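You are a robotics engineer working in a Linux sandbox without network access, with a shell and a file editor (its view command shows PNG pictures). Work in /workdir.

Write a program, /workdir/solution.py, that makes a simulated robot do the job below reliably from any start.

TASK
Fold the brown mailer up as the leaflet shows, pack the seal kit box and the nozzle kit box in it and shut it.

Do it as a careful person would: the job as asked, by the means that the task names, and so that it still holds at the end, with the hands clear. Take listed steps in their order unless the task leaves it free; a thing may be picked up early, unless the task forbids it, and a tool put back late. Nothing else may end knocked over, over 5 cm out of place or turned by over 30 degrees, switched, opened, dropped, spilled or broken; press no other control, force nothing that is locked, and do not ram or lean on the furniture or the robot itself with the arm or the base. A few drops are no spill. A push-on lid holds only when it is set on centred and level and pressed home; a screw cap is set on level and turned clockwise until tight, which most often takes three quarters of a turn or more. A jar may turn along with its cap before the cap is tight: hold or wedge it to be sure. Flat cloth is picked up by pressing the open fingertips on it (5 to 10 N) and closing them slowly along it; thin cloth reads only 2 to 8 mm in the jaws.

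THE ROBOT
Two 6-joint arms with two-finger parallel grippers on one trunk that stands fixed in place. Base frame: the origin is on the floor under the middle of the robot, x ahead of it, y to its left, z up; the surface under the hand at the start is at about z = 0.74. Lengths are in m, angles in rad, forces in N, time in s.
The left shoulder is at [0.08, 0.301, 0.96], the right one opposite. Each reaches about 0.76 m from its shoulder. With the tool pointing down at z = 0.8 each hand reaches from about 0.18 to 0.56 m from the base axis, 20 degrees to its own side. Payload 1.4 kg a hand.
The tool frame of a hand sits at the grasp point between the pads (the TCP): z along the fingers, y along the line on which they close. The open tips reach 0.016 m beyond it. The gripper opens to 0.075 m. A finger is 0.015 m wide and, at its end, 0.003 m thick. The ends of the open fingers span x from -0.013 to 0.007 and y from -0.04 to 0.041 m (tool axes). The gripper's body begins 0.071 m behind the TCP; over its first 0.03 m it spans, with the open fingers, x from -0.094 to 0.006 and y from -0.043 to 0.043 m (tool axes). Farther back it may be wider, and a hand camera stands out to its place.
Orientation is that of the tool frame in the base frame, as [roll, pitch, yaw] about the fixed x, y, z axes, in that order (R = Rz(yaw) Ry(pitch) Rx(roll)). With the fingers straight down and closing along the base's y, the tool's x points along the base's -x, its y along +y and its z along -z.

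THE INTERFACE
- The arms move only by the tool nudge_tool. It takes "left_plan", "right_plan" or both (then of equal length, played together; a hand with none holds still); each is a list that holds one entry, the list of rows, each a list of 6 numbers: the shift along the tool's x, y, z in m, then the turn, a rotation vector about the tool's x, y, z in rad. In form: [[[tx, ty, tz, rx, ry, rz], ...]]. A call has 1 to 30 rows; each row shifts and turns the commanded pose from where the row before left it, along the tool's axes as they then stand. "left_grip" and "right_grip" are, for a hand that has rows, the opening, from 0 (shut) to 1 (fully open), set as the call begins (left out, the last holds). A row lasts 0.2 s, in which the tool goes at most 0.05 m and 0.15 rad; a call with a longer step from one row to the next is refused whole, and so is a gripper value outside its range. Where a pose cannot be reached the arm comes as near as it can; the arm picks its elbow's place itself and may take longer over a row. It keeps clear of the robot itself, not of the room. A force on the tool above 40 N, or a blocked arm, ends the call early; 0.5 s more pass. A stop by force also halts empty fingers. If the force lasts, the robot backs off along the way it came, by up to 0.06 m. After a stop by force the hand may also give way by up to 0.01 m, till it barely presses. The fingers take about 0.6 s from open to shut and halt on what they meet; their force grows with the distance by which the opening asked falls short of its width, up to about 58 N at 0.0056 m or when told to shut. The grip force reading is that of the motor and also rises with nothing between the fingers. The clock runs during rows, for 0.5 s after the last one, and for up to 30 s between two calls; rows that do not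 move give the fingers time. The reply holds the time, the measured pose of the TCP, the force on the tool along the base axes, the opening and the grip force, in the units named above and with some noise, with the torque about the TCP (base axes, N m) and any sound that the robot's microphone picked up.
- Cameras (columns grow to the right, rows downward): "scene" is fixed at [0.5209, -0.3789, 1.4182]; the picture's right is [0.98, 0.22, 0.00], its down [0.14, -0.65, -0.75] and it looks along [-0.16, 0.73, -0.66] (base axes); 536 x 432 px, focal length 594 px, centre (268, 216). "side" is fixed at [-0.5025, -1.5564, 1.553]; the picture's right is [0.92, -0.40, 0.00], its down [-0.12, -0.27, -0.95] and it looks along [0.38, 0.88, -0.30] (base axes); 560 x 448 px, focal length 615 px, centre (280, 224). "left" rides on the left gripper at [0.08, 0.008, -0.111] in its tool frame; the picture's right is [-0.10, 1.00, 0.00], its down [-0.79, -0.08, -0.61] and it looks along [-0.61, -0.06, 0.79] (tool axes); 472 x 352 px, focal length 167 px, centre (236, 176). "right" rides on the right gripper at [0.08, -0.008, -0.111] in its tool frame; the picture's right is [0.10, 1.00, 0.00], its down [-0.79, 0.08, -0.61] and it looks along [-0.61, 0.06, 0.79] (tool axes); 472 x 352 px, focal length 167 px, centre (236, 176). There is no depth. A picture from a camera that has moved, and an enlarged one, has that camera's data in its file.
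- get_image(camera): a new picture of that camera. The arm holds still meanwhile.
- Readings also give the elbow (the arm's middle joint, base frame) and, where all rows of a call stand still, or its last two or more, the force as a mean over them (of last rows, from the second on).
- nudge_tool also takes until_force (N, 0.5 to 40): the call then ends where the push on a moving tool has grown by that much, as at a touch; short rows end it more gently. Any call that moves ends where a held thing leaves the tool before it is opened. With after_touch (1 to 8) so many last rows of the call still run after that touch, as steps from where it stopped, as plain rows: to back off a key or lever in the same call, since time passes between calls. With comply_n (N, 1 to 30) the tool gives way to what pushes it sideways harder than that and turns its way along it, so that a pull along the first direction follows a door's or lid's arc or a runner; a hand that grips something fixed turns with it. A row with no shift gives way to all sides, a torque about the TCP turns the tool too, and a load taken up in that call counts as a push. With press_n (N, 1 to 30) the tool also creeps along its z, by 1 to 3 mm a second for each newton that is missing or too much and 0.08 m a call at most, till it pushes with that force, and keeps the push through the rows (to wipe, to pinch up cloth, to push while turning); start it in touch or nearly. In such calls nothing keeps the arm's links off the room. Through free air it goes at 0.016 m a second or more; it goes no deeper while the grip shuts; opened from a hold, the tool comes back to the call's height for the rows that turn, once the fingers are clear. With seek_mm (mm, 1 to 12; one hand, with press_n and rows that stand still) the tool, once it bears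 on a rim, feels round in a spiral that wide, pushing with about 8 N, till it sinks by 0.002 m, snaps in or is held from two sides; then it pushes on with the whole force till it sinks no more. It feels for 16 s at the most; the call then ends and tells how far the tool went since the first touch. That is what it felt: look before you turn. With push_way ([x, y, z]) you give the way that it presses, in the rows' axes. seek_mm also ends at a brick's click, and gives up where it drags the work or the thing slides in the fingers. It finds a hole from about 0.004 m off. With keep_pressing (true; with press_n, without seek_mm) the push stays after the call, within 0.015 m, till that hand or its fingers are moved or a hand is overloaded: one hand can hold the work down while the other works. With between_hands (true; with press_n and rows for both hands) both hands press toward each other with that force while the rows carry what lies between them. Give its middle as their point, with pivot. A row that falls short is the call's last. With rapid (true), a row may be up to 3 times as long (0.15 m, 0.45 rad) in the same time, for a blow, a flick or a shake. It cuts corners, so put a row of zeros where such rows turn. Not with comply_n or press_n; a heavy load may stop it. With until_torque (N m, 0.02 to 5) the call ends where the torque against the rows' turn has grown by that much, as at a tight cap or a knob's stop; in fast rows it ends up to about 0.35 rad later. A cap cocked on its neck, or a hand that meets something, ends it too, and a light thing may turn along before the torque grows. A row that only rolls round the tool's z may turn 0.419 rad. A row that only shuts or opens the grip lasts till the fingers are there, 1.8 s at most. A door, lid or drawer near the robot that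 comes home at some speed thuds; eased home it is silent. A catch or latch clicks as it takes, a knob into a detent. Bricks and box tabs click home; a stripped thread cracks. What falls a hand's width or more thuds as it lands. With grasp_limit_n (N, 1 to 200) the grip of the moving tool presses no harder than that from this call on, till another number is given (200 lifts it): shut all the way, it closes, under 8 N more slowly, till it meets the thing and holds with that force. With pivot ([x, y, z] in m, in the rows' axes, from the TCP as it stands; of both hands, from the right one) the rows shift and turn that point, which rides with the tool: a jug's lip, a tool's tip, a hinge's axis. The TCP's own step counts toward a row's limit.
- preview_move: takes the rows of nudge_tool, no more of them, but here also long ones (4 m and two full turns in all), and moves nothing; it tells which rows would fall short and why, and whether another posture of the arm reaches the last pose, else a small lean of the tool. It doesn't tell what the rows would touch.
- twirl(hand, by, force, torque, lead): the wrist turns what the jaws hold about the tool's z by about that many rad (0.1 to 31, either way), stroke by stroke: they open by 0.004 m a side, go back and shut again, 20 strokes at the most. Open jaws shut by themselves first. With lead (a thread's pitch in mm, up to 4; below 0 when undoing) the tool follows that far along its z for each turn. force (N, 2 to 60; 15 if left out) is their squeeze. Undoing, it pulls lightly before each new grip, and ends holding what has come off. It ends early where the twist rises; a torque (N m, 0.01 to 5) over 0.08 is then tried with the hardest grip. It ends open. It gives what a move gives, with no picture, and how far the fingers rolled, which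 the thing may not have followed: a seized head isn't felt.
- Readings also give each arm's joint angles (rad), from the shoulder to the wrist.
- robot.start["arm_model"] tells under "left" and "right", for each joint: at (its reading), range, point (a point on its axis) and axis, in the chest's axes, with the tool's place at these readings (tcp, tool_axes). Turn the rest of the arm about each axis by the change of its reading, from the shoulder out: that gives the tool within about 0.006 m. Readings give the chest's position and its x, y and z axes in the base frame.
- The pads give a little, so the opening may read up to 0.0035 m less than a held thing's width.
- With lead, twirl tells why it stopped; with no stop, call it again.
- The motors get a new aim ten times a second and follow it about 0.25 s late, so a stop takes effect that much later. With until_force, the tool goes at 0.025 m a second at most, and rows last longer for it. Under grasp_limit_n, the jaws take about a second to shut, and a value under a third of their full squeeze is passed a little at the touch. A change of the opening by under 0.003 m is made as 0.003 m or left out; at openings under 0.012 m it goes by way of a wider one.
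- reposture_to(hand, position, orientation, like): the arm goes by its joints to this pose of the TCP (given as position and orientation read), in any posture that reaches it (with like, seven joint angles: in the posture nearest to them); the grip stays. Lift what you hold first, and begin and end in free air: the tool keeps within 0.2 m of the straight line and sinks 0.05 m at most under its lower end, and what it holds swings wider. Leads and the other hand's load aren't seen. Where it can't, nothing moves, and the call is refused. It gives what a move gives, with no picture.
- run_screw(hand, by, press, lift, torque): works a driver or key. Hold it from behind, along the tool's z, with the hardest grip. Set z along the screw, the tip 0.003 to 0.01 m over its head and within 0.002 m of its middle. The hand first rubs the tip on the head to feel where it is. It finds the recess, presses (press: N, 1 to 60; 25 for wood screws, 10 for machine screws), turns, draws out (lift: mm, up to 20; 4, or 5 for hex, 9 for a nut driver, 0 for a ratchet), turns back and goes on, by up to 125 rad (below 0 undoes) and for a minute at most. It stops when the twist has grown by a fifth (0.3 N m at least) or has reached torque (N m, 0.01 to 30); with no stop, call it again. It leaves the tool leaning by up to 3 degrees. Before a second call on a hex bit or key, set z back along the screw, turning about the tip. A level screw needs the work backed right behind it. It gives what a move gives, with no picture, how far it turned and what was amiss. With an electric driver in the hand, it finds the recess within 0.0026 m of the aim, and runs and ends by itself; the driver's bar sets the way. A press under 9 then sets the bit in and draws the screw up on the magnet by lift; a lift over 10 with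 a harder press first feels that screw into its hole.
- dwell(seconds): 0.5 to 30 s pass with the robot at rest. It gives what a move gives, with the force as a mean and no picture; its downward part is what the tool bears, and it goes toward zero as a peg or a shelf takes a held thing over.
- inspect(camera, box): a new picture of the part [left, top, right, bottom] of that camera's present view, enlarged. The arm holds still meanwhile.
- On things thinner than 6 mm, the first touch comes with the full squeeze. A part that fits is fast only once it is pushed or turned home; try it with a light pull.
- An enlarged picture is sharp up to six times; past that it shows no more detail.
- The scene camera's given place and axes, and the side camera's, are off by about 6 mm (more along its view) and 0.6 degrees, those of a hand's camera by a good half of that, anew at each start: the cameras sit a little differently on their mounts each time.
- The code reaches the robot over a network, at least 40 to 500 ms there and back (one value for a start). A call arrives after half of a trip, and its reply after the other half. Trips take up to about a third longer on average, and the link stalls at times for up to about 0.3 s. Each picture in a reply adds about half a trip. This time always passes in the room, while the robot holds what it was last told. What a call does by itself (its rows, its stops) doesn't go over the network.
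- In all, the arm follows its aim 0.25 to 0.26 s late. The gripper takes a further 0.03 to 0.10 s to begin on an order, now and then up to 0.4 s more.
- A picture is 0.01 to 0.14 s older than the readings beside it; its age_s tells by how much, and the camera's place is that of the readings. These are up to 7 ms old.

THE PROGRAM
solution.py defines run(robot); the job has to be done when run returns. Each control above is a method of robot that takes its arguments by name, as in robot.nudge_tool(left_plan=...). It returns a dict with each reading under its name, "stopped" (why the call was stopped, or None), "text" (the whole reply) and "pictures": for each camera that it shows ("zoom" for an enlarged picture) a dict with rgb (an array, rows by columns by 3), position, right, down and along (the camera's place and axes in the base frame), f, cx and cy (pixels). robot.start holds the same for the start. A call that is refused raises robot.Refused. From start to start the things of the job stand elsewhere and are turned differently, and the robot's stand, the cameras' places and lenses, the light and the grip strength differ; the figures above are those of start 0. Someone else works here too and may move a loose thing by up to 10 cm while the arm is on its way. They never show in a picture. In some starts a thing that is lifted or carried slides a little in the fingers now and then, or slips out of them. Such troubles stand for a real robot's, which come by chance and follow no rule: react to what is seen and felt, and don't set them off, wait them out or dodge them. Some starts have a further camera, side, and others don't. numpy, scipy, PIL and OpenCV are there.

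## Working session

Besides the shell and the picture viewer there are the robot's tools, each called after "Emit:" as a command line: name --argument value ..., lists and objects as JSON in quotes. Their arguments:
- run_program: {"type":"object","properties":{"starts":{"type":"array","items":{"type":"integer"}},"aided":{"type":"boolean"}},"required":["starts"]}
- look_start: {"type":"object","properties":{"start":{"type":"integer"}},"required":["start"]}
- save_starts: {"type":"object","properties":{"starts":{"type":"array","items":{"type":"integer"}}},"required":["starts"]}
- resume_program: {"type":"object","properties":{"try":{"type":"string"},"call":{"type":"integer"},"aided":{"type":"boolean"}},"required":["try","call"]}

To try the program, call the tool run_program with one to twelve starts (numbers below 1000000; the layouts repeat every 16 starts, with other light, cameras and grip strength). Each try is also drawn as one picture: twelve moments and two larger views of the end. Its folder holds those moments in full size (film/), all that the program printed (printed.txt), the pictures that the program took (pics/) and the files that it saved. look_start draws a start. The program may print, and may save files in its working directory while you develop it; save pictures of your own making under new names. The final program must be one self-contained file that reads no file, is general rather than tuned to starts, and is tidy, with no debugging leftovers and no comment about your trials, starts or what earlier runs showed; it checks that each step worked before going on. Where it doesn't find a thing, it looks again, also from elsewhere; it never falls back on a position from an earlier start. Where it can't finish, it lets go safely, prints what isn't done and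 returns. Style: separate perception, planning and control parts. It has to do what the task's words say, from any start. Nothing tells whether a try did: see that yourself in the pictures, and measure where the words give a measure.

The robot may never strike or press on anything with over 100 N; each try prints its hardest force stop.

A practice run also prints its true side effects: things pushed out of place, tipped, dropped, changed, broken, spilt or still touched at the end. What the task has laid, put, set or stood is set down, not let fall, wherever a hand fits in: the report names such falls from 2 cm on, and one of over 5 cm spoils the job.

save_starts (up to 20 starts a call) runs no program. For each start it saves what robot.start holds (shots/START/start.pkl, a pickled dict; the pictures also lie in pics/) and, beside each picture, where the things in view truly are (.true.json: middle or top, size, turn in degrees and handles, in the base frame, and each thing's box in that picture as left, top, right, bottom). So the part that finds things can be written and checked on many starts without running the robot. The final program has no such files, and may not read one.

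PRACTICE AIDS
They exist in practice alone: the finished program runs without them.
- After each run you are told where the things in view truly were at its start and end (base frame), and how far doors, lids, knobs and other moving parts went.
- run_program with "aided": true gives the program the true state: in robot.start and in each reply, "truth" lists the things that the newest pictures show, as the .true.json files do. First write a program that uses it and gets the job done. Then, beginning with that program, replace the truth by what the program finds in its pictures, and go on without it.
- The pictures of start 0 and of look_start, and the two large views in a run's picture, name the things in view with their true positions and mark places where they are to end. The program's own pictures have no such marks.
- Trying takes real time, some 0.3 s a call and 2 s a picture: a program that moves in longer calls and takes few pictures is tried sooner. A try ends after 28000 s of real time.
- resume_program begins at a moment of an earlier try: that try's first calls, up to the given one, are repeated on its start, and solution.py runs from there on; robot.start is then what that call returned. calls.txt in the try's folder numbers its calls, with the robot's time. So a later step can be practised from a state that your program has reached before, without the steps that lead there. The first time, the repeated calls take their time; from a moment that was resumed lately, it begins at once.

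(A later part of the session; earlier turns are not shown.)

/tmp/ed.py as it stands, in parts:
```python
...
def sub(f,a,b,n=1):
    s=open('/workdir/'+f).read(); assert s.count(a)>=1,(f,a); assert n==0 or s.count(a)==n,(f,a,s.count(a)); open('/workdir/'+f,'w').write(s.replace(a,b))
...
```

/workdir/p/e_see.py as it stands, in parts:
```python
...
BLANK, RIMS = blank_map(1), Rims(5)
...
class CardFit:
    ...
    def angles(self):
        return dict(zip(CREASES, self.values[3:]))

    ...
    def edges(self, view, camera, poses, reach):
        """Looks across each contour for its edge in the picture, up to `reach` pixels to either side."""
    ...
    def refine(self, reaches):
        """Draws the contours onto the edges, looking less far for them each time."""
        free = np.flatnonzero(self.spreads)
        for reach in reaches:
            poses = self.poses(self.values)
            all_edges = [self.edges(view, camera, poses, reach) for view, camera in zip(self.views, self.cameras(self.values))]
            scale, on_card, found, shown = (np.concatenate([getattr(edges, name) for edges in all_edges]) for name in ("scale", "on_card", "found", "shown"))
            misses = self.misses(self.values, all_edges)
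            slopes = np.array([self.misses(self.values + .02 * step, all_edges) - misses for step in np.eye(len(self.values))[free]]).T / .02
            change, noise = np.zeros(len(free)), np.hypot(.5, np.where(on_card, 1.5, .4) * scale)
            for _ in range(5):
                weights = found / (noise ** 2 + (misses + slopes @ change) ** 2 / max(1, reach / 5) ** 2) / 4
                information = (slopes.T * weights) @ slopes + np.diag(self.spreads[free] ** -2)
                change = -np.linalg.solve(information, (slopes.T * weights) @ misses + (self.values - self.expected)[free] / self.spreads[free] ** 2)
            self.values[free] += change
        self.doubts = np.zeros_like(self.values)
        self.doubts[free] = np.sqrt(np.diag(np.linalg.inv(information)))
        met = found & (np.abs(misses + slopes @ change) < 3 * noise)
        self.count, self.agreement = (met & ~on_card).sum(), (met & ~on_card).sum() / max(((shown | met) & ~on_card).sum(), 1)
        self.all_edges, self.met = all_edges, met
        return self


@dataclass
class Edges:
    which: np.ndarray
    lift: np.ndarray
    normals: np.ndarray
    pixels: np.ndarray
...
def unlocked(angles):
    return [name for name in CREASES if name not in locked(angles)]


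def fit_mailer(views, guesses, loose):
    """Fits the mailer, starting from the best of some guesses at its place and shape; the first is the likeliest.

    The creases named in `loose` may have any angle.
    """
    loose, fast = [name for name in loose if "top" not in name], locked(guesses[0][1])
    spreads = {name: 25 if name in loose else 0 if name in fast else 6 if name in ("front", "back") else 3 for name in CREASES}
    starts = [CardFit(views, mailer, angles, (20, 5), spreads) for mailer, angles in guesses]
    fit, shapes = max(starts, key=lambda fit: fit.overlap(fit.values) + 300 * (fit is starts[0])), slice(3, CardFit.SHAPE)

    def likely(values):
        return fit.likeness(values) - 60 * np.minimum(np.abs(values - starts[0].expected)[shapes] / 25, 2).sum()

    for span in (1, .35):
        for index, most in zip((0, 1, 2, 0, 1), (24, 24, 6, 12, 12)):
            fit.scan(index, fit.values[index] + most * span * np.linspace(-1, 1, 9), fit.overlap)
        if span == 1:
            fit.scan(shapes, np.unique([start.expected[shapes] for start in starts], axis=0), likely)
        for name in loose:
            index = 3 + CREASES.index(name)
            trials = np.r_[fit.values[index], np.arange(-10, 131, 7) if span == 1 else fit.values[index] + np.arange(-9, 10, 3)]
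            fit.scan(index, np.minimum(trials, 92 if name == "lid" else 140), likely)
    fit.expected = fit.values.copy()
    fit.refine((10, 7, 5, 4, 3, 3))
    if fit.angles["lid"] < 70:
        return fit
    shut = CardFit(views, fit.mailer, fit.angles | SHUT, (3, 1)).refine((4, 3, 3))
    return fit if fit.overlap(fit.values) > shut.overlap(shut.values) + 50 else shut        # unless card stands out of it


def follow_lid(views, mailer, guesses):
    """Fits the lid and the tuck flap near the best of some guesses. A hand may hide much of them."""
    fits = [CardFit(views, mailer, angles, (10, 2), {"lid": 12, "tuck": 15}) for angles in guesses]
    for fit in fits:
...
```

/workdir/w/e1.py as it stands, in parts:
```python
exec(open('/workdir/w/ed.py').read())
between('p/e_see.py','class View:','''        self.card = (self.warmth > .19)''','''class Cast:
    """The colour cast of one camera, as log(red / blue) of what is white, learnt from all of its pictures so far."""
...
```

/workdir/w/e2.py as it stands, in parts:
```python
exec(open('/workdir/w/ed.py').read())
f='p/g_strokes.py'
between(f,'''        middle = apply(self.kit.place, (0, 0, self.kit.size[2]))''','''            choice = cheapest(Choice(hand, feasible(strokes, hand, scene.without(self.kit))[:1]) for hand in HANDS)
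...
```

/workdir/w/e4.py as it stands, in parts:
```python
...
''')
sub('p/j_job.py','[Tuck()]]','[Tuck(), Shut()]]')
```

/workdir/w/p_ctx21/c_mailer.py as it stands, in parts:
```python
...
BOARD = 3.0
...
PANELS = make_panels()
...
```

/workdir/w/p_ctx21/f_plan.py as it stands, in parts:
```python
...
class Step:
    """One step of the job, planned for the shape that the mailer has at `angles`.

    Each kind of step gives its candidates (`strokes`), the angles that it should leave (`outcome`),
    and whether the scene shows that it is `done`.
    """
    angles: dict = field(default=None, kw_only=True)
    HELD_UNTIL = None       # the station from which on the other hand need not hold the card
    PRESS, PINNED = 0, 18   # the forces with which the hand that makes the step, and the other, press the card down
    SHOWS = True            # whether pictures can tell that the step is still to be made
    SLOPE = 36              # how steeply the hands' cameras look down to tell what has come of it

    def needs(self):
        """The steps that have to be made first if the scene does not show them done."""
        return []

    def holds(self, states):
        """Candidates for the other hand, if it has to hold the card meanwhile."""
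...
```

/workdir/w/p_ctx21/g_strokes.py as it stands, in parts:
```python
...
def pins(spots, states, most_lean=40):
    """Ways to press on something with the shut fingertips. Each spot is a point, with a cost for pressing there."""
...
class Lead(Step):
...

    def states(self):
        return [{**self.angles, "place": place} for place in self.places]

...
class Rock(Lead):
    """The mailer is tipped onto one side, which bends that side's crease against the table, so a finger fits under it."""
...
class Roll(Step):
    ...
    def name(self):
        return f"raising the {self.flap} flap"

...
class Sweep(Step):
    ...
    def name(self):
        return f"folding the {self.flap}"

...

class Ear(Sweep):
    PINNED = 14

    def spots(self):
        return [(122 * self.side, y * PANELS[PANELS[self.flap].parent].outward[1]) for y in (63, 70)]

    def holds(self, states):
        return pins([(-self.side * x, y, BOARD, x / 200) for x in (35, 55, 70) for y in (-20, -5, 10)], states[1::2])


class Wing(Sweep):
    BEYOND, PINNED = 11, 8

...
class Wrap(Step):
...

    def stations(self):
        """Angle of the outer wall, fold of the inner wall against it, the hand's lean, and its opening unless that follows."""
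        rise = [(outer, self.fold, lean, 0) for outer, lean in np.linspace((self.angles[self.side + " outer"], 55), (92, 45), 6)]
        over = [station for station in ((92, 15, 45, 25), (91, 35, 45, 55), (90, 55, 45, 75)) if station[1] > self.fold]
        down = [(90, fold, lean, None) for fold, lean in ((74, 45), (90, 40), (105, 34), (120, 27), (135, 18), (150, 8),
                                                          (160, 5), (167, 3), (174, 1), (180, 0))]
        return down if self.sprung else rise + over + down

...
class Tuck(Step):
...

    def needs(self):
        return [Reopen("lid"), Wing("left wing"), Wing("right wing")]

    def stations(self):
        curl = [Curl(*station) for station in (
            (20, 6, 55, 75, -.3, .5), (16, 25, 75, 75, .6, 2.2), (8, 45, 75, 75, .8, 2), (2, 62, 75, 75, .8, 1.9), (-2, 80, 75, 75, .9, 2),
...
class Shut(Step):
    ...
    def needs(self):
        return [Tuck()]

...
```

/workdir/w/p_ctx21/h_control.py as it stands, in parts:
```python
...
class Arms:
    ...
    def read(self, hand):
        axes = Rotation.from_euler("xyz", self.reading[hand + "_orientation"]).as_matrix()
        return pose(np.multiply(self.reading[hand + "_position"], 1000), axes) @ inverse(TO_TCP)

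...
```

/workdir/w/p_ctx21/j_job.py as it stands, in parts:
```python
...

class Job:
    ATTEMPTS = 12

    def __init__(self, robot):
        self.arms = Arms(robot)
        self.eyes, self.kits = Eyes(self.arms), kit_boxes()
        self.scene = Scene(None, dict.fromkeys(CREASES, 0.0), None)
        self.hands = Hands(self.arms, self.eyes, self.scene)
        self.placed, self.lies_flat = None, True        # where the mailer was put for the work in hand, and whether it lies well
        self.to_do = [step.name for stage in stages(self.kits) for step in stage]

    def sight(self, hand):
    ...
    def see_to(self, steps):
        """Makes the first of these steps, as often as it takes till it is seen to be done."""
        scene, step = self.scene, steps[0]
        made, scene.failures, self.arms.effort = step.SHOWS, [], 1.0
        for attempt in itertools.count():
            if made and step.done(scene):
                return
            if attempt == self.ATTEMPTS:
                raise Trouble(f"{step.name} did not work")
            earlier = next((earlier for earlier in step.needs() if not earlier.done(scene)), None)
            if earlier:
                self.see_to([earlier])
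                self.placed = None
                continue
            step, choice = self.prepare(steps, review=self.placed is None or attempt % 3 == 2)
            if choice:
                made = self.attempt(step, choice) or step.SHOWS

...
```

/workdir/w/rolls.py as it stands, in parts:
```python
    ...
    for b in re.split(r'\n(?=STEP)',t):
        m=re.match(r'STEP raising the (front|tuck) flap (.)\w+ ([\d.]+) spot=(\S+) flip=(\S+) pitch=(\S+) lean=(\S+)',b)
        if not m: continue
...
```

```bash
cd /workdir; python3 - <<'E'
exec(open('/workdir/w/ed.py').read())
sub('p/e_see.py','''        self.all_edges, self.met = all_edges, met
        return self
''','''        self.all_edges, self.met, self.shown = all_edges, met, shown | met
        return self

    def unborne(self):
        """The ears and wings whose contours the pictures mostly do not bear out."""
        owners = np.concatenate([RIMS.owner[edges.which] for edges in self.all_edges])
        met, shown = (dict(zip(PANELS, np.bincount(owners, counted, len(PANELS)))) for counted in (self.met, self.shown))
        return [name for name in unlocked(self.angles) if name.endswith(("ear", "wing")) and shown[name] > max(20, 1.8 * met[name])]
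''')
sub('p/e_see.py','''def fit_mailer(views, guesses, loose):
    """Fits the mailer, starting''','''def fit_shape(views, guesses, loose):
    """Fits the mailer, starting''')
sub('p/e_see.py','''    fit.expected = fit.values.copy()
    fit.refine((10, 7, 5, 4, 3, 3))
    if fit.angles["lid"] < 70:
        return fit
''','''    fit.expected = fit.values.copy()
    return fit.refine((10, 7, 5, 4, 3, 3))


def fit_mailer(views, guesses, loose):
    """Fits the mailer's shape, then looks afresh for any flap that is not seen where the fit has it."""
    fit = fit_shape(views, guesses, loose)
    if fit.angles["lid"] < 70:
        other = fit_shape(views, [(fit.mailer, fit.angles)], fit.unborne()) if fit.unborne() else fit
        return other if other.met.sum() > fit.met.sum() + 40 else fit
''')
sub('p/g_strokes.py','''class Ear(Sweep):
    PINNED = 14
''','''@dataclass
class Ear(Sweep):
    enough: float = 76
    PINNED = 14
''')
sub('p/g_strokes.py','''        return pins([(-self.side * x, y, BOARD, x / 200) for x in (35, 55, 70) for y in (-20, -5, 10)], states[1::2])
''','''        return pins([(-self.side * x, y, BOARD, x / 200) for x in (35, 55, 70) for y in (-20, -5, 10)], states[1::2])

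    def done(self, scene):
        return scene.angles[self.flap] > self.enough
''')
sub('p/g_strokes.py','''    def states(self):
        return [{**state, self.side + " outer": max(tilt''','''    def needs(self):
        return [Ear(f"{self.side} {end} ear", 55) for end in ("back", "front")]

    def states(self):
        return [{**state, self.side + " outer": max(tilt''')
sub('p/g_strokes.py','''    def stations(self):
        """Angle of the outer wall,''','''    def needs(self):
        return Rock(self.side).needs() + [Rock(self.side)]

    def stations(self):
        """Angle of the outer wall,''')
E
sed -n '/^class Wing/,/^class Stand/p;/^class Reopen/,/^class Shut/p' p/g_strokes.py | grep -n "def done\|def outcome\|class"; python3 w/lk.py runs/104_start100/look{29,30}.pkl; for d in runs/104_*; do ./lg.sh $d 900 | grep -A1 "STEP raising the \(front\|tuck\) flap" | grep -v "^--\|MOVE\|STEP \(moving\|raising the back\)" | sed -E 's/STEP raising the //; s/\| places.*//; s/ ?[LR] err//g; s/TROUBLE the .* flap did not/NOT/; s/\[[0-9]+\] //g; s/ w[0-9.]+ \|/ |/g; s/ag=[^ ]* //; s/@[0-9]+ //'| awk '/^NOT|^TROU/{printf " %s",$0; next}{printf "\n%s",$0}' | sed -E 's/NOT come up \| trouble\[[^]]*\] w[0-9.]*/NOT/' | cut -c1-250 | sed "s|^|${d:14} |"; done | grep flap
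```

```text
1:class Wing(Sweep):
10:    def done(self, scene):
14:@dataclass
15:class Stand(Step):
16:class Reopen(Sweep):
39:    def outcome(self):
42:    def done(self, scene):
46:class Shut(Step):
runs/104_start100/look29.pkl folding the right front ear ['right front ear'] [377.57 162.56 -82.53] 0.86 740 front=77 back=68 lid=7 lfe=-7 lbe=89 rfe=161 rbe=91 | first guess front=71 back=65 lid=10 lfe=-12 lbe=89 lo=4 lt=-3 rfe=88 rbe=91 ro=3 rt=-3
runs/104_start100/look30.pkl folding the right front ear ['right front ear'] [377.8  162.1  -82.42] 0.93 906 front=87 back=68 lid=8 lfe=-11 lbe=89 rbe=90 | first guess front=71 back=65 lid=10 lfe=-12 lbe=89 lo=4 lt=-3 rfe=88 rbe=91 ro=3 rt=-3
100 front flap left 0.5 spot=-40.0 flip=-1.0 pitch=15.0 lean=51.0 | rest 0 w0 66.9 w 58.8[2.5 -5.2 -4.8] | rest 14 w0 68.6 w 57.1[2.3 -4.7 -3.3] | rest 32 w0 52.4 w 2.2[1.6 10.9 -19.3] | dM=[1.1 0.5 0.2] front=84 
100 tuck flap left 0.3 spot=35.0 flip=1.0 pitch=10.0 lean=51.0 | rest 0 w0 68.6 w 40.9[-1.2 -7.7 -10] w40.9  NOT dM=[0.3 -2.1 -0.2] tuck=4 | dM=[0.5 -2.2 -0.3] tuck=5 
100 tuck flap left 0.8 spot=-35.0 flip=1.0 pitch=20.0 lean=51.0 | rest 5 w0 68.3 w 42.6[0.6 -2.2 -8.8] w42.6  NOT dM=[2 -7.1 0.2] tuck=8 | dM=[1.7 -7 0] tuck=8 
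100 tuck flap left 0.5 spot=35.0 flip=-1.0 pitch=-10.0 lean=51.0 | rest 9 w0 70.3 w 33.9[3.8 -7.5 -11.8] | rest 32 w0 60.5 w 50.1[0.6 0.8 1.5] | rest 49 w0 42.8 w 3.4[-0.4 -5.9 -5.6] | dM=[-3.5 -15.1 -2.2] tuck=82 
101 front flap right 0.4 spot=60.0 flip=-1.0 pitch=15.0 lean=51.0 | rest 0 w0 66.8 w 59.6[3.3 -4 -5.4] | rest 14 w0 66.0 w 58.4[2.5 -1.6 -4.5] | rest 32 w0 48.2 w 2.8[2.3 12.2 -22] | dM=[0.2 2.6 -0.2] front=83 
101 tuck flap right 0.1 spot=35.0 flip=1.0 pitch=0.0 lean=51.0 | rest 0 w0 68.4 w 58.4[-2.2 1.8 -5.3] | rest 16 w0 63.2 w 49.6[-2.6 -1 -4.3] | rest 37 w0 51.0 w 41.8[-3.7 0 -0.8] | dM=[2.4 -17.1 0.5] tuck=84 
102 front flap right 2.9 spot=40.0 flip=-1.0 pitch=30.0 lean=39.0 | rest 0 w0 66.1 w 48.1[6.6 2 -8.7] w48.1  NOT dM=[0.2 -2.6 -0.2] front=6 | dM=[0.2 -2.9 -0.2] front=6 
102 front flap right 3.1 spot=-40.0 flip=-1.0 pitch=25.0 lean=39.0 | rest 6 w0 64.4 w 58.6[5.2 -4.2 -5.1] | rest 18 w0 67.0 w 57.4[4.5 -2.4 -4.2] | rest 27 w0 63.2 w 53.6[3.3 -3.9 -4.1] | rest 33 w0 50.5 w 2.6[3.4 15.5 -18.1] | dM=[0.4 0.2 0.1] front=77 
102 tuck flap right 0.2 spot=35.0 flip=1.0 pitch=5.0 lean=51.0 | rest 0 w0 67.9 w 43.2[0.2 -2.9 -9.3] w43.2  NOT dM=[0.4 -2.6 0.1] tuck=9 | dM=[-0.1 -2.5 -0.1] tuck=9 
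102 tuck flap right 0.5 spot=-35.0 flip=1.0 pitch=15.0 lean=51.0 | rest 9 w0 70.5 w 26.4[2.9 -8.6 -14.7] | rest 33 w0 60.3 w 47.3[-0.5 2.2 2.5] | rest 49 w0 42.9 w 5.5[-1.2 -4.5 -5] | dM=[3.2 -18.3 0.7] tuck=81 
103 front flap right 0.1 spot=40.0 flip=-1.0 pitch=0.0 lean=51.0 | rest 0 w0 69.2 w 46.7[-0.5 7.3 -8.8] w46.7  NOT dM=[-0.3 -0.3 -0] front=7 | dM=[-0.1 -0.7 -0] front=7 
103 front flap right 0.4 spot=-40.0 flip=-1.0 pitch=15.0 lean=51.0 | rest 7 w0 68.1 w 58.7[1.6 -2.6 -4.5] | rest 18 w0 69.0 w 57.5[0.8 -1.3 -3.4] | rest 35 w0 49.7 w 2.3[1.8 11.8 -19.7] | dM=[0.4 2.8 -0.1] front=81 
103 tuck flap right 0.1 spot=0.0 flip=1.0 pitch=0.0 lean=51.0 | rest 0 w0 71.3 w 42.8[-1.5 -8.7 -10.2] w42.8  NOT dM=[0 -0.4 0] tuck=7 | dM=[-0.3 -0.8 0.1] tuck=8 
103 tuck flap right 0.6 spot=-35.0 flip=1.0 pitch=15.0 lean=51.0 | rest 8 w0 72.5 w 52.9[2.2 2.2 -5.7] | rest 21 w0 63.9 w 50.1[1.1 0.3 -3.5] | rest 40 w0 46.7 w 2.3[1.8 -10.3 -12.7] | dM=[1.8 -11.2 0.3] tuck=86 
104 front flap right 0.2 spot=40.0 flip=-1.0 pitch=10.0 lean=51.0 | rest 0 w0 66.1 w 62.2[0.4 -2.6 -4.4] | ! 82 stopped in row 4 (right hand: the force on the tool passed its limit at 40 N  TROUBLE a move ended early: stopped in row 4 (right hand: the fo
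104 front flap right 0.6 spot=-40.0 flip=-1.0 pitch=20.0 lean=51.0 | rest 13 w0 64.0 w 58.0[2.9 -1.9 -4] | rest 32 w0 60.7 w 48.4[1.4 -2 -2.7] | dM=[0.2 4.3 -0.2] front=82 
104 tuck flap right 0.3 spot=35.0 flip=1.0 pitch=15.0 lean=51.0 | rest 0 w0 70.5 w 41.5[0.8 -4.8 -8.9] w41.5  NOT dM=[-0.3 -1.6 -0.7] tuck=10 | dM=[0.1 -1.4 -0.2] tuck=10 
104 tuck flap right 0.9 spot=-35.0 flip=1.0 pitch=25.0 lean=51.0 | rest 10 w0 69.1 w 52.0[2.2 0.5 -3] | rest 33 w0 57.6 w 48.9[1 1 1.3] | rest 50 w0 33.1 w 6.3[-0.4 -6.3 -3.7] | dM=[7 -19.2 1.7] tuck=80 
107 front flap right 1.2 spot=40.0 flip=-1.0 pitch=30.0 lean=51.0 | rest 0 w0 65.5 w 59.2[6 -4 -5.6] | ! 80 stopped in row 3 (right hand: the force on the tool passed its limit at 40 N  TROUBLE a move ended early: stopped in row 3 (right hand: the force 
107 front flap right 2.4 spot=40.0 flip=-1.0 pitch=30.0 lean=51.0 | rest 14 w0 60.5 w 57.8[6.6 -4.6 -4.6] | rest 32 w0 43.7 w 3.0[4.3 12.7 -22.4] | dM=[0.1 6.2 0.3] front=80 
107 tuck flap right 0.2 spot=35.0 flip=1.0 pitch=5.0 lean=51.0 | rest 0 w0 68.8 w 41.0[-2.4 -5.8 -11.1] w41.0  NOT dM=[0.7 -5 -0.4] tuck=9 | dM=[0.5 -4.8 -0.3] tuck=9 
107 tuck flap right 0.6 spot=-35.0 flip=1.0 pitch=20.0 lean=51.0 | rest 9 w0 67.8 w 6.5[6.9 -12.5 -22.6] | rest 33 w0 57.3 w 51.2[0.2 0 0.5] | rest 49 w0 44.0 w 5.0[0.4 -5.1 -6] | dM=[7.9 -17.3 1] tuck=81 
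109 front flap right 0.3 spot=60.0 flip=-1.0 pitch=15.0 lean=51.0 | rest 0 w0 65.4 w 59.2[3.5 -3.9 -6] | rest 14 w0 65.0 w 58.5[4.6 -4.1 -4.9] | rest 32 w0 34.9 w 2.8[3.6 9.7 -22.5] | dM=[0.6 1.9 -0.6] front=82 
109 tuck flap right 0.6 spot=35.0 flip=1.0 pitch=20.0 lean=51.0 | rest 0 w0 70.4 w 41.3[1.7 -5.9 -10.1] w41.3  NOT dM=[0.8 -0.7 -0.4] | dM=[0.7 -0.8 -0.4] 
109 tuck flap right 1.4 spot=0.0 flip=1.0 pitch=30.0 lean=51.0 | rest 1 w0 68.5 w 43.0[3 -5.5 -9.5] w43.0  NOT dM=[0.4 -1 -0.4] | dM=[0.5 -1.1 -0.3] 
109 tuck flap right 2.2 spot=35.0 flip=1.0 pitch=20.0 lean=51.0 | rest 1 w0 65.0 w 41.6[2.7 -4.6 -10] w41.6  NOT dM=[0.1 -2.3 -0.3] tuck=3 | dM=[0 -2.1 -0.3] tuck=3 
109 tuck flap right 2.3 spot=-35.0 flip=1.0 pitch=30.0 lean=51.0 | rest 3 w0 69.9 w 42.8[3.6 -1.8 -9.1] w42.8  NOT dM=[0.7 -4 -0.5] | dM=[0.7 -4.2 -0.4] 
109 tuck flap right 3.0 spot=35.0 flip=1.0 pitch=15.0 lean=51.0 | rest 5 w0 68.6 w 41.4[1.6 -0.9 -10] w41.4  NOT dM=[0.2 -8.3 -0.8] tuck=10 | dM=[-0 -8.4 -0.7] tuck=11 
109 tuck flap right 0.5 spot=35.0 flip=1.0 pitch=5.0 lean=51.0 | rest 11 w0 68.7 w 51.4[2.6 0.8 -5.2] | rest 34 w0 49.1 w 2.2[0.2 -13.6 -18.6] | dM=[0.5 -9.8 0] tuck=85 
110 front flap right 0.9 spot=-40.0 flip=-1.0 pitch=10.0 lean=51.0 | rest 0 w0 68.9 w 47.5[3.8 4.2 -11] w47.5  NOT dM=[0.4 1.4 0.3] front=11 | dM=[0.6 1.4 0.1] front=10 
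110 front flap right 1.8 spot=40.0 flip=-1.0 pitch=-10.0 lean=51.0 | rest 10 w0 64.3 w 58.6[-1.4 -1.5 -7.1] | rest 30 w0 43.4 w 2.9[0.3 15 -24.5] | rest 43 w0 48.2 w 2.6[-1.8 7.6 -17.6] | dM=[1 5.2 1.3] front=83 
110 tuck flap right 0.2 spot=35.0 flip=1.0 pitch=5.0 lean=51.0 | rest 0 w0 70.6 w 42.0[-0.8 -9.5 -12] w42.0  NOT dM=[-0.3 -3.1 -0.1] tuck=5 | dM=[0 -3.5 -0.4] tuck=5 
110 tuck flap right 0.8 spot=0.0 flip=1.0 pitch=20.0 lean=51.0 | rest 5 w0 70.3 w 42.7[5.5 -7.9 -11.5] w42.7  NOT dM=[1.6 -8.7 -0.2] tuck=7 | dM=[1.7 -8.9 -0.6] tuck=7 
110 tuck flap right 0.6 spot=-35.0 flip=1.0 pitch=0.0 lean=51.0 | rest 7 w0 67.0 w 51.8[-1.8 -0.8 -7.4] | rest 20 w0 57.4 w 50.9[-4.4 -1.7 -6.5] | rest 40 w0 57.1 w 42.7[-3.3 -0.7 -1] | rest 58 w0 29.5 w 3.8[-4.2 -6.5 -9] | dM=[3.3 -17.9 0.3] tuck=79 
111 front flap right 2.1 spot=40.0 flip=-1.0 pitch=35.0 lean=45.0 | rest 0 w0 64.9 w 59.2[7.8 -4.2 -7.1] | rest 14 w0 68.2 w 58.0[5.2 -3 -6.4] | rest 29 w0 61.9 w 53.0[4.6 -3.7 -5.9] | rest 38 w0 52.2 w 2.4[4.8 11.1 -18.8] | dM=[2.3 0.8 0.3] front=81 lfe
111 tuck flap right 0.2 spot=35.0 flip=1.0 pitch=5.0 lean=51.0 | rest 0 w0 70.6 w 41.8[-0.3 -9.8 -11.1] w41.8  NOT dM=[0.8 -1.4 -0.2] tuck=6 | dM=[0.5 -1.8 -0.2] tuck=6 
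111 tuck flap right 0.5 spot=-35.0 flip=1.0 pitch=15.0 lean=51.0 | rest 6 w0 72.8 w 40.5[3.3 -6.6 -10.9] w40.5  NOT dM=[2.3 -9.7 0] tuck=10 | dM=[1.8 -9.9 0] tuck=10 
111 tuck flap right 1.0 spot=35.0 flip=1.0 pitch=-5.0 lean=51.0 | rest 10 w0 71.2 w 51.5[2.8 -1.6 -6.3] | rest 33 w0 53.6 w 45.6[-2.8 -1.1 -4] | rest 50 w0 41.8 w 2.6[-2.3 -5.4 -8] | dM=[-3.4 -16 -0.9] tuck=84 
96 front flap left 0.1 spot=-60.0 flip=1.0 pitch=0.0 lean=51.0 | rest 0 w0 69.1 w 48.8[0.8 6.1 -8.6] w48.8  NOT dM=[0.3 -0.5 -0.1] front=5 | dM=[0.5 -0.6 -0] front=5 
96 front flap left 0.3 spot=40.0 flip=1.0 pitch=15.0 lean=51.0 | rest 5 w0 68.9 w 58.5[-3 -2.1 -5.6] | rest 17 w0 65.3 w 57.4[-3.5 -0.9 -5.3] | rest 34 w0 49.5 w 2.6[-3.4 12.2 -21.6] | dM=[-1 2.4 -0.1] front=83 
96 tuck flap left 0.1 spot=-35.0 flip=-1.0 pitch=0.0 lean=51.0 | rest 0 w0 66.7 w 43.1[1.6 -5.9 -10.2] w43.1  NOT dM=[-0.3 -4.7 0.1] | dM=[-0.1 -4.2 0.2] 
96 tuck flap left 0.6 spot=0.0 flip=-1.0 pitch=15.0 lean=51.0 | rest 1 w0 68.0 w 41.8[-1.9 -4.5 -10] w41.8  NOT dM=[-0.8 -2.4 0.2] tuck=5 | dM=[-0.7 -2 0.2] tuck=5 
96 tuck flap left 1.2 spot=-35.0 flip=-1.0 pitch=-10.0 lean=51.0 | rest 5 w0 67.5 w 42.0[2.8 -6.2 -10.5] w42.0  NOT dM=[0 -0.1 -0.1] | dM=[-0 0.5 0.1] 
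96 tuck flap left 1.3 spot=35.0 flip=-1.0 pitch=25.0 lean=51.0 | rest 6 w0 67.8 w 43.3[-3.1 -2.5 -8.8] w43.3  NOT dM=[-1 -3.9 -0] | dM=[-1.2 -3.8 0.1] 
96 tuck flap left 1.4 spot=-35.0 flip=-1.0 pitch=25.0 lean=51.0 | rest 7 w0 68.4 w 41.4[-10.2 -4.8 -9.7] w41.4  NOT dM=[2.1 -17.4 0.8] | dM=[2.6 -16.9 1.1] 
96 tuck flap left 1.5 spot=35.0 flip=-1.0 pitch=10.0 lean=51.0 | rest 8 w0 66.2 w 52.4[-0.2 0.4 -6.4] | rest 21 w0 57.4 w 50.6[1.1 -2.3 -4] | rest 40 w0 48.4 w 2.6[0.8 -10 -15.2] | dM=[-1 -13.2 0.5] tuck=84 
97 front flap right 0.1 spot=40.0 flip=-1.0 pitch=0.0 lean=51.0 | ! 80 stopped in row 10 (right hand: the force on the tool passed its limit at 40 N  TROUBLE a move ended early: stopped in row 10 (right hand: the force on the tool passed its limit at 40
97 front flap right 0.4 spot=-40.0 flip=-1.0 pitch=15.0 lean=51.0 | rest 1 w0 70.3 w 47.9[2.1 4.9 -9] w47.9  NOT dM=[0.1 1 0.1] front=6 | dM=[0.2 0.7 -0] front=5 
97 front flap right 0.8 spot=40.0 flip=-1.0 pitch=20.0 lean=51.0 | rest 5 w0 68.6 w 58.0[3.5 -1 -4.9] | rest 17 w0 63.8 w 57.6[1.4 -0.2 -3.8] | rest 34 w0 52.4 w 2.5[3.8 13.2 -20.3] | dM=[-0.1 3.9 0.1] front=82 
97 tuck flap right 0.1 spot=35.0 flip=1.0 pitch=0.0 lean=51.0 | rest 0 w0 64.8 w 52.8[-2.4 4.3 -6] | rest 16 w0 61.0 w 52.1[-1.9 -0.4 -4.8] | rest 37 w0 54.0 w 11.0[0.1 -10.4 -13.8] | dM=[-2.5 -11.2 -0.9] tuck=84 
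```

```bash
cd /workdir; sed -n '/^def sprung_back/,/^class Hoist/p' p/g_strokes.py; grep -n "def roll" -A42 p/i_hands.py
```

```text
def sprung_back(bend):
    """The angle at which a crease comes to rest after being held at this one."""
    return .65 * max(bend - 12, 0)


@dataclass
class Roll(Step):
    """One hand raises a flap: a finger pins the card behind the crease while the other carries the edge round.

    The hand leans over and back several times, and takes the edge higher up on its finger each time.
    """
    flap: str
    length: float           # from the crease to the edge that is pushed
    spots: tuple            # places along the crease
    END, PRESS = 140, 22

    @property
    def name(self):
        return f"raising the {self.flap} flap"

    @property
    def rest(self):
        return max(self.angles[self.flap], 0)

    def raised(self, angle):
        return replace(self, angles={**self.angles, self.flap: angle})

    @property
    def behind(self):
        """How far behind the crease the card is pinned."""
        return min(FULL_OPENING - 4.5 - self.length * cos(max(self.rest - 12, 0)), 20)

    def carried(self, lean):
        """The angle to which the flap is carried if its edge does not slide on the finger."""
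        return min(self.END, lean + np.degrees(np.arcsin(min(1, sin(self.rest) + self.behind / self.length * sin(lean)))))

    def opening(self, lean, angle):
        return max(self.behind * cos(lean) + self.length * cos(angle - lean), BOARD)

    def tool(self, notes, lean, opening, height=0.0):
        """The hand's pose, and the point of it that pins the card."""
        panel = PANELS[self.flap]
        spot, flip, pitch = (np.asarray(notes[name]) for name in ("spot", "flip", "pitch"))
        across = np.multiply.outer(flip, panel.axis)
        upright = pose(axes=np.stack([across, np.cross(-Z, across), np.broadcast_to(-Z, across.shape)], -1))
        pin = np.stack([TIP_HALF_WIDTH * np.sign(pitch), -np.sign(upright[..., :3, 1] @ panel.out) * opening / 2, 0 * flip], -1)
        on_card = panel.pivot - self.behind * panel.out + np.multiply.outer(spot, np.abs(panel.axis)) + (BOARD / 2 + height) * Z
        return pose(on_card) @ turn(panel.axis, lean) @ upright @ turn(Y, -pitch) @ pose(-pin), pin

    def leaning(self, lean):
        notes = dict(zip(("spot", "flip", "pitch", "lean"), grid(self.spots, (1, -1), np.arange(-40, 46, 5), [lean])))
        rest, end = sprung_back(self.END), lean + 88
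        last = self.raised(rest / 2)
        stations = [(self, 0, FULL_OPENING, 30, self.rest), (self, -3, FULL_OPENING, 0, self.rest),
                    (self, lean, self.opening(lean, lean), 0, lean), (last, 0, FULL_OPENING, 0, last.rest),
                    (last, lean, last.opening(lean, end), 0, end), (last, lean / 2, FULL_OPENING, 5, rest)]
        return Strokes(np.stack([station[0].tool(notes, *station[1:4])[0] for station in stations], 1),
                       [station[2] for station in stations], [self.raised(station[4]).angles for station in stations],
                       (notes["pitch"] / 35) ** 2 + (52 - lean) / 7, held=(PANELS[self.flap].parent, self.flap), notes=notes, press=self.PRESS)

    @cached_property
    def options(self):
        return clear_of_card(self.leaning(51)) + clear_of_card(self.leaning(45)) + clear_of_card(self.leaning(39)), None

    def outcome(self):
        return {self.flap: sprung_back(self.END)}

    def done(self, scene):
        return max(scene.angles[self.flap], scene.angles["back"] if self.flap == "tuck" else 0) > 58


@dataclass
class Hoist(Step):
88:    def roll(self, roll, choice, squeeze=9):
89-        arms, mailer, hand, notes, press = self.arms, self.scene.mailer, choice.hand, choice.notes, roll.PRESS
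90-
91-        def way(lean, opening, height=0.0, force=press, pull=0.0):
92-            tool, pin = roll.tool(notes, lean, opening, height)
93-            return Way(mailer @ tool, -force * Z - pull * mailer[:3, :3] @ PANELS[roll.flap].out, pin)
94-
95-        arms.move({hand: [way(-3.5, FULL_OPENING, 12, 0)]})
96-        for _ in range(6):
97-            flat = roll.rest < 8
98-            leans = (-3.5, 0, 3, 6, 10, 18, 26, 34) if flat else np.linspace(0, notes["lean"], 7)
99-            arms.move({hand: [way(leans[0], FULL_OPENING, force=0), way(leans[0], FULL_OPENING)]}, step=5)
100-            ways = [way(lean, roll.opening(lean, roll.carried(lean)) - 3, pull=3) for lean in leans]
101-            arms.move({hand: ways[:1]}, rest=5, openings={hand: roll.length - 15 if flat else 0}, grasp_limit_n=squeeze)
102-            w0 = arms.opening(hand)  #D
103-            arms.move({hand: ways[1:]}, swing=2.5 if flat else 4.5, rest=1)
104-            self.note(f'rest {roll.rest:.0f} w0 {w0:.1f} w {arms.opening(hand):.1f}')  #D
105-            bend = roll.carried(leans[-1]) if arms.opening(hand) > roll.length - 12.5 or not flat else 0
106-            if bend - leans[-1] > 40:
107-                arms.move({hand: [way(notes["lean"], BOARD, force=.7 * press)]}, step=10, rest=2, grasp_limit_n=2 * squeeze)
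108-                bend = roll.END if arms.opening(hand) < 20 else bend
109-            if bend >= roll.END:
110-                arms.wait(self.SETTING_TIME)
111-            arms.move({hand: [way(leans[-1] * .9, FULL_OPENING, 0, press / 2)]}, step=15, rest=1, openings={hand: FULL_OPENING},
112-                      grasp_limit_n=200)
113-            arms.move({hand: [way(leans[-1] * .6, FULL_OPENING, 0, 4), way(leans[-1] * .3, FULL_OPENING, 6, 0)]})
114-            if bend >= roll.END:
115-                return
116-            if not bend:
117-                break
118-            roll = roll.raised(max(roll.rest, .85 * sprung_back(bend)))
119-        raise Trouble(f"the {roll.flap} flap did not come up")
120-
121-    def hoist(self, hoist, choice):
122-        arms, mailer, hand, notes = self.arms, self.scene.mailer, choice.hand, choice.notes
123-        ways = [Way(mailer @ hoist.tool(notes, station), mailer[:3, :3] @ hoist.force(station), (TUCK_END - TUCK_Y - hoist.DEPTH) * Z)
124-                for station in hoist.stations(notes["lean"])]
125-        arms.move({hand: ways[:1]})
126-        self.pinch(hand, "the tuck flap", 200)
127-        arms.move({hand: ways[1:hoist.FARTHEST + 1]}, step=10, swing=5, rest=2)
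128-        self.note('farthest')  #D
129-        arms.wait(self.SETTING_TIME)
130-        arms.move({hand: ways[hoist.FARTHEST + 1:]}, step=10, swing=5, rest=1)
```

```bash
cd /workdir; python3 - <<'E'
exec(open('/workdir/w/ed.py').read())
sub('p/j_job.py','''class Job:
    ATTEMPTS = 12

''','''class Job:
''')
sub('p/j_job.py','attempt == self.ATTEMPTS','attempt == step.ATTEMPTS')
sub('p/f_plan.py','''    SHOWS = True            # whether''','''    ATTEMPTS = 10
    SHOWS = True            # whether''')
sub('p/g_strokes.py','''    END, PRESS = 140, 22
''','''    END, PRESS, ATTEMPTS = 140, 22, 21
''')
E
for d in runs/104_start{96,97,104,107,110,101,102,109,111,103}; do echo "== $d $(grep took $d/log.txt | tail -1)"; ./lg.sh $d 2000 | awk '/STEP (packing|bringing|drawing|dragging|pulling|laying)/{p=1} p' | grep -v "^MOVE" | sed -E 's/\| places [^|]*//g; s/ ?[LR] err\[[^]]*\] w[0-9.]*//g; s/\[[0-9]+\] //g; s/ (x|y|spot|flip|pitch|lean|follow|at|about)=(\[[^]]*\]|[-0-9.]*)//g; s/\| (part|eased|held|pressed) //g' | cut -c1-260 | grep -v "STEP moving"; done
```

```text
== runs/104_start96 took 3390.22
STEP drawing the seal kit box nearer left 0.2 out=[0 0 0] kit=[221.8 573.5 740] | dragged | dragged | dragged | @981 ag=0.91/737 dM=[-0 -0 0] 
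STEP packing the seal kit box left 2.0 | grasped | over | placed | @1031 ag=0.95/687 dM=[-0.6 1.4 0] lid=3 
STEP drawing the nozzle kit box nearer left 0.3 out=[0 0 0] kit=[237.4 27.1 740] | dragged | dragged | dragged | @1051 ag=0.96/733 dM=[-0.1 0 -0.1] 
STEP packing the nozzle kit box left 1.1 | grasped | over | placed | @1076 ag=0.95/717 dM=[-0.1 0.1 0.1] 
STEP folding the left wing left 0.5 | @1123 ag=0.92/692 dM=[0.8 1.1 -0.8] tuck=-5 lw=95 
STEP folding the right wing right 1.8 | @1150 ag=0.91/674 dM=[-0.5 -0 0.2] rw=86 
STEP shutting the lid left 0.2 | 2,-5 lag [-0.3 -2] lead [0 0 0] | 20,6 lag [-1.8 -0.3] lead [-0.1 -0.8 0] | 16,25 lag [-0.3 1.1] lead [-0.9 -0.9 0] | 8,45 lag [0.6 -1.2] lead [-1 -0.5 0] | 2,62 lag [0.3 -3] lead [-0.8 -1 0] | -2,80 lag [0.8 -0.6] lead [-0.6 -
FINISHED
END
took 3390.22

== runs/104_start97 took 2797.67
STEP drawing the seal kit box nearer left 4.7 out=[0.4 -0.9 0] kit=[716.9 75.6 740] | dragged | dragged | dragged | @610 ag=0.97/715 dM=[-0.2 -0 -0] 
STEP packing the seal kit box left 2.2 | grasped | over | placed | @662 ag=0.83/769 dM=[0.4 1.5 0.2] front=90 lid=2 | @665 ag=0.82/766 dM=[0 -0 0] 
STEP packing the nozzle kit box left 3.6 | grasped | settled left 10.23 1.35 | ! 680 stopped in row 8 (left hand: the held thing left the tool; the commanded pose is now the measured one | settled left 5.76 0.85
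TROUBLE the nozzle kit box has slipped out of the hand | trouble dM=[-0.8 -1.2 0.3] lt=94 li=86 | @690 ag=0.83/759 dM=[-0.1 -0.1 0] | @693 ag=0.83/761 dM=[-0 -0 0] 
STEP packing the nozzle kit box left 2.7 | grasped | settled left 8.99 0.76 | over | check 0.83 277 [-0.1 -0 0.1] | placed | settled left 9.37 1.33 | @723 ag=0.83/699 dM=[0.1 -0.2 -0.1] li+4 | @726 ag=0.83/697 dM=[-0 -0 0] li+4 
STEP folding the left wing left 0.6 | check 0.79 501 [0 -0.1 -0] | @754 ag=0.86/687 dM=[-0 -3 -0.3] lw=89 li+4 | @757 ag=0.86/685 dM=[-0.1 0.1 -0] li+4
STEP folding the right wing right 2.3 | @782 ag=0.88/644 dM=[-2.2 -16.1 -9.4] lw=87 rw=20 | @785 ag=0.88/642 dM=[-0 -0 0] 
STEP folding the right wing right 1.6 | @809 ag=0.89/642 dM=[0.1 -1.7 0.1] rw=90 
STEP shutting the lid left 0.3 | 3,2 lag [2.2 -5.5] lead [0 0 0] | 20,6 lag [-1 -4.2] lead [0.9 -2.2 0] | 16,25 lag [-1.3 -1.4] lead [0.5 -3.9 0] | 8,45 lag [1.3 0.4] lead [-0 -4.4 0] | 2,62 lag [1.5 0.2] lead [0.5 -4.3 0] | -2,80 lag [1.7 -3] lead [1.1 -4.2 0
TROUBLE the tuck flap has not gone in | trouble dM=[0.9 1.2 0.2] lid=13 tuck=68 lt=93 li=87 | @849 ag=0.94/682 dM=[1 1.4 -0.1] lid=15 tuck=67 
STEP opening the lid again right 1.8 | @869 ag=0.92/749 dM=[-0.1 0.5 0.3] lid=-3 tuck=53 lw=90 
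STEP shutting the lid left 0.3 | -3,53 lag [1.5 -4.1] lead [0 0 0] | 2,62 lag [0 5] lead [0.6 -1.7 0] | -2,80 lag [1.2 1.3] lead [0.6 0.3 0] | 0,94 lag [-0.2 5.5] lead [1.1 0.9 0] | seen 1,103 ag=0.96/300/0.8 dy=0 true 2,104 r40 r2[9.1 -12] | 2,106 lag [-0.6 -
TROUBLE the tuck flap has not gone in | trouble dM=[0.9 -1 0] lid=13 tuck=79 lt=92 li=87 rt=88 | @919 ag=0.92/691 dM=[0.9 -0.1 -0.5] lid=12 tuck=79 
STEP opening the lid again left 1.8 | @939 ag=0.92/724 dM=[-0.2 1.1 0.1] lid=-6 tuck=75 
STEP shutting the lid left 0.4 | -6,75 lag [0.9 -4.1] lead [0 0 0] | -2,80 lag [-1.4 4.9] lead [0.4 -1.6 0] | 0,94 lag [-0.9 4.2] lead [-0.2 0.3 0] | seen 1,107 ag=0.94/362/0.8 dy=-0 true 1,107 r40 r2[7.4 -12.9] | 2,106 lag [-3.3 -1.6] lead [-0.6 2 0] | seen 2
FINISHED
END lbe=90 lw=89 lo=90 lt=92 li=87 rfe=90 rt=88
took 2797.67

== runs/104_start104 took 2244.9
STEP drawing the seal kit box nearer left 14.6 out=[-0.3 -0.9 0] kit=[739.6 32 740] | dragged | dragged | dragged | @605 ag=0.91/733 dM=[-0.1 -0.5 0.1] front=90 lt-4 li+4
STEP drawing the seal kit box nearer left 3.8 out=[0.9 -0.4 0] kit=[741.3 121.8 740] | dragged | dragged | dragged | @622 ag=0.91/734 dM=[0 0 -0] lt-4 li+4 
STEP packing the seal kit box left 1.2 | grasped | over | placed | @669 ag=0.93/826 dM=[0.2 -0.5 -0.2] 
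STEP packing the nozzle kit box right 0.6 | grasped | over | placed | @692 ag=0.93/826 dM=[0.1 -0.1 0] 
STEP folding the left wing left 0.8 | @720 ag=0.89/767 dM=[0.1 -0.4 -0.2] lw=95 
STEP folding the right wing right 0.6 | @744 ag=0.91/720 dM=[-0.2 -1.1 0.4] rw=94 
STEP shutting the lid left 1.0 | -2,2 lag [0.8 -4.7] lead [0 0 0] | 20,6 lag [-3.9 -1.7] lead [0.3 -1.9 0] | 16,25 lag [-0.5 1.3] lead [-1.2 -2.6 0] | 8,45 lag [1 -1.8] lead [-1.5 -2 0] | 2,62 lag [1.5 -4.8] lead [-1 -2.8 0] | -2,80 lag [1.4 -1.8] lead [-0.4 -
FINISHED
END lfe=89 lbe=90 lw=94 lo=90 lt=93 li=86
took 2244.9

== runs/104_start107 took 2444.89
STEP drawing the seal kit box nearer left 4.1 out=[0 0 0] kit=[641 133.4 740] | dragged | dragged | dragged | @591 ag=0.91/702 dM=[-0.1 -0 0] lt+4 
STEP packing the seal kit box left 2.2 | grasped | over | placed | @642 ag=0.94/750 dM=[0.4 0.9 0.6] front=90 
STEP packing the nozzle kit box right 1.3 | grasped | over | placed | @686 ag=0.95/689 dM=[0 -0.1 -0] 
STEP folding the left wing left 0.4 | @735 ag=0.95/752 dM=[0.3 0.3 -0.5] front=90 tuck=-8 lw=92 
STEP folding the right wing right 1.7 | @760 ag=0.95/700 dM=[-0.2 -2.2 0.2] rw=91 
STEP shutting the lid right 1.0 | 3,-9 lag [-0.6 -3.7] lead [0 0 0] | 20,6 lag [-2.7 -1.2] lead [-0.2 -1.5 0] | 16,25 lag [1.5 1.9] lead [-1.3 -2 0] | 8,45 lag [0.3 -3.3] lead [-0.7 -1.2 0] | 2,62 lag [-1.6 -5.3] lead [-0.6 -2.5 0] | -2,80 lag [-0.7 -1.1] lead
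FINISHED
END rfe=90 ro=90 rt=90 ri=89
took 2444.89

== runs/104_start110 took 2590.41
STEP drawing the seal kit box nearer right 1.6 out=[0 0 0] kit=[544.6 -49.2 740] | dragged | dragged | dragged | @686 ag=0.92/728 dM=[0.2 -0.1 -0] rt-4 ri+5 
STEP packing the seal kit box right 2.1 | grasped | over | placed | @737 ag=0.89/749 dM=[-0.1 3.3 0.2] li+4 rt-4 ri+5 
STEP drawing the nozzle kit box nearer right 0.7 out=[0 0 0] kit=[223.8 -332.3 740] | dragged | dragged | dragged | @754 ag=0.89/748 dM=[-0 0 -0] li+4 rt-4 ri+5 
STEP packing the nozzle kit box right 1.6 | grasped | over | placed | @779 ag=0.89/754 dM=[0 0.2 0] li+4 rt-4 ri+5 
STEP folding the left wing left 0.7 | @806 ag=0.86/802 dM=[-2.1 -13.6 9.6] lid=11 lw=16 rw=2 li+4 rt-4 | @809 ag=0.87/815 dM=[-0 0.1 0] li+4 rt-4 
STEP folding the left wing left 0.6 | @832 ag=0.89/735 dM=[0.5 -0.3 -0.1] lid=5 lw=90 li+4 rt-4
STEP folding the right wing right 1.3 | @856 ag=0.88/688 dM=[-0.7 1.5 0.2] tuck=-6 rw=93 li+4 rt-4 
STEP shutting the lid right 1.0 | 4,-6 lag [0.4 -4.3] lead [0 0 0] | 20,6 lag [-3.7 -3.6] lead [0.2 -1.7 0] | 16,25 lag [-1.7 -1.7] lead [-1.3 -3.1 0] | 8,45 lag [1.2 -2.7] lead [-2 -3.8 0] | 2,62 lag [1.3 -3.2] lead [-1.5 -4.9 0] | -2,80 lag [1.5 -2.6] lead [
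FINISHED
END lfe=89 lbe=90 lw=90 lo=90 lt=93 li=87 rbe=90 ro=90 rt=93
took 2590.41

== runs/104_start101 took 2328.65
STEP drawing the seal kit box nearer left 5.0 out=[0.9 0.5 0] kit=[699.8 -14.3 740] | dragged | dragged | dragged | @582 ag=0.93/653 dM=[-0.2 -0.4 -0] front=90 
STEP packing the seal kit box right 1.9 | grasped | over | placed | @631 ag=0.94/594 dM=[-1.6 3 -1.2] front=90 
STEP packing the nozzle kit box right 1.4 | grasped | over | placed | @656 ag=0.95/600 dM=[0.1 0 -0.1] 
STEP folding the left wing right 0.7 | @706 ag=0.94/626 dM=[-0.2 -1.7 -0.5] lw=93 
STEP folding the right wing left 1.6 | @734 ag=0.94/643 dM=[-0.1 -1.5 -0.1] rw=91 
STEP shutting the lid right 0.3 | 5,-0 lag [1.4 -5.5] lead [0 0 0] | 20,6 lag [-2.4 -4.5] lead [0.6 -2.2 0] | 16,25 lag [-0.9 -0.6] lead [-0.4 -4 0] | 8,45 lag [2.4 -0.7] lead [-0.8 -4.3 0] | 2,62 lag [1 0.2] lead [0.2 -4.6 0] | -2,80 lag [0.6 -2] lead [0.6 -4
FINISHED
END front=89 tuck=88 lfe=89 rbe=90
took 2328.65

== runs/104_start102 took 2515.54
STEP drawing the seal kit box nearer right 6.0 out=[0.2 1 0] kit=[732.4 -107.4 740] | dragged | dragged | dragged | @666 ag=0.93/650 dM=[-0.2 -0.1 -0] 
STEP packing the seal kit box right 1.8 | grasped | over | placed | @717 ag=0.93/664 dM=[-0.6 1.3 -0.2] tuck=-4 rw=-1 
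STEP packing the nozzle kit box right 1.4 | grasped | over | placed | @743 ag=0.93/670 dM=[0.1 -0 -0] tuck=-9 rw=-3 rw-4 
STEP folding the left wing left 0.7 | @793 ag=0.96/593 dM=[-0.2 0.3 0.2] lw=95 
STEP folding the right wing right 2.1 | @817 ag=0.94/582 dM=[-0.1 0.2 0.3] rw=92 
STEP shutting the lid right 0.3 | 3,2 lag [-0.6 -2.2] lead [0 0 0] | 20,6 lag [-2.9 0] lead [-0.2 -0.9 0] | 16,25 lag [0.8 2.8] lead [-1.4 -0.9 0] | 8,45 lag [1.6 -1.7] lead [-1.1 0.3 0] | 2,62 lag [0.1 -3.1] lead [-0.4 -0.4 0] | -2,80 lag [0.6 -0.5] lead [-0.
FINISHED
END lfe=89 rt=94
took 2515.54

== runs/104_start109 took 2500.74
STEP drawing the seal kit box nearer right 5.1 out=[1 -0.2 0] kit=[727.8 -20.9 740] | dragged | dragged | dragged | @706 ag=0.91/655 dM=[-0 -0.2 -0] front=90 
STEP packing the seal kit box right 1.9 | grasped | over | placed | @735 ag=0.92/672 dM=[-0.4 1.3 -0.4] lid=3 tuck=9 
STEP packing the nozzle kit box right 1.8 | grasped | over | placed | @760 ag=0.92/690 dM=[-0.1 0.2 -0] 
STEP folding the left wing left 0.5 | @805 ag=0.94/709 dM=[0.2 0.1 -0.1] tuck=-2 lw=91 
STEP folding the right wing right 1.6 | @830 ag=0.95/689 dM=[-0.7 0.6 0.5] rw=91 
STEP shutting the lid right 0.3 | 4,-3 lag [1 -5] lead [0 0 0] | 20,6 lag [-1.7 -2.6] lead [0.4 -2 0] | 16,25 lag [1.1 1.1] lead [-0.3 -3 0] | 8,45 lag [1.6 -1.7] lead [0.1 -2.6 0] | 2,62 lag [0.3 -4.1] lead [0.8 -3.2 0] | -2,80 lag [0.1 -1.9] lead [0.9 -4.9 0
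FINISHED
END lfe=89 lt=92 rbe=90 rt=93
took 2500.74

== runs/104_start111 took 2580.02
STEP drawing the seal kit box nearer left 6.1 out=[0.8 0.6 0] kit=[743.8 90.2 740] | dragged | dragged | dragged | @654 ag=0.91/689 dM=[-0.1 -0.2 0] front=90 rt+4 
STEP packing the seal kit box right 2.2 | grasped | over | placed | @703 ag=0.95/771 dM=[-0.8 0.3 -0.6] front=90 lid=2 
STEP packing the nozzle kit box right 1.1 | grasped | over | placed | @728 ag=0.95/775 dM=[0.1 0.1 -0] 
STEP folding the left wing right 0.3 | @775 ag=0.93/720 dM=[0.7 -2.2 -0.7] lw=95 
STEP folding the right wing left 1.9 | @800 ag=0.93/723 dM=[-0.8 -0.5 0.1] rw=92 
STEP shutting the lid right 0.1 | 3,5 lag [0.7 -3] lead [0 0 0] | 20,6 lag [-2.5 -2.2] lead [0.3 -1.2 0] | 16,25 lag [1 2.6] lead [-0.7 -2.1 0] | 8,45 lag [2.2 -0.3] lead [-0.3 -1 0] | 2,62 lag [0.7 -2.2] lead [0.6 -1.2 0] | -2,80 lag [0.3 -3.2] lead [0.8 -2 0
FINISHED
END lfe=89 lt=91
took 2580.02

== runs/104_start103 took 2606.56
STEP packing the seal kit box left 2.5 | grasped | settled left 9.12 0.8 | settled left 10.15 1.01 | over | placed | @645 ag=0.92/862 dM=[1.4 1.4 0.2] lid=3 
STEP drawing the nozzle kit box nearer right 0.6 out=[0 0 0] kit=[241.5 -259.4 740] | dragged | dragged | dragged | @662 ag=0.91/836 dM=[-0 -0.1 -0] 
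STEP packing the nozzle kit box right 1.3 | grasped | over | placed | @705 ag=0.94/695 dM=[0 -0.1 0] 
STEP folding the left wing left 0.7 | @751 ag=0.97/784 dM=[-0.2 0.2 0.1] front=90 tuck=-5 lw=94 
STEP folding the right wing right 2.0 | @775 ag=0.98/718 dM=[3.5 -19 -10.4] lid=9 lw=92 rw=4 
STEP folding the right wing right 0.8 | @797 ag=0.98/733 dM=[-0.6 -0.2 -0] lid=4 tuck=-4 rw=90 
STEP shutting the lid right 0.3 | 4,-4 lag [1.2 -3.4] lead [0 0 0] | 20,6 lag [-3.3 -3.1] lead [0.5 -1.4 0] | 16,25 lag [1.4 1.3] lead [-0.8 -2.6 0] | 8,45 lag [-0.3 -2.6] lead [-0.3 -2.1 0] | 2,62 lag [0.4 -1.8] lead [-0.4 -3.1 0] | -2,80 lag [1.3 0.5] lead [
FINISHED
END lfe=89
took 2606.56
```

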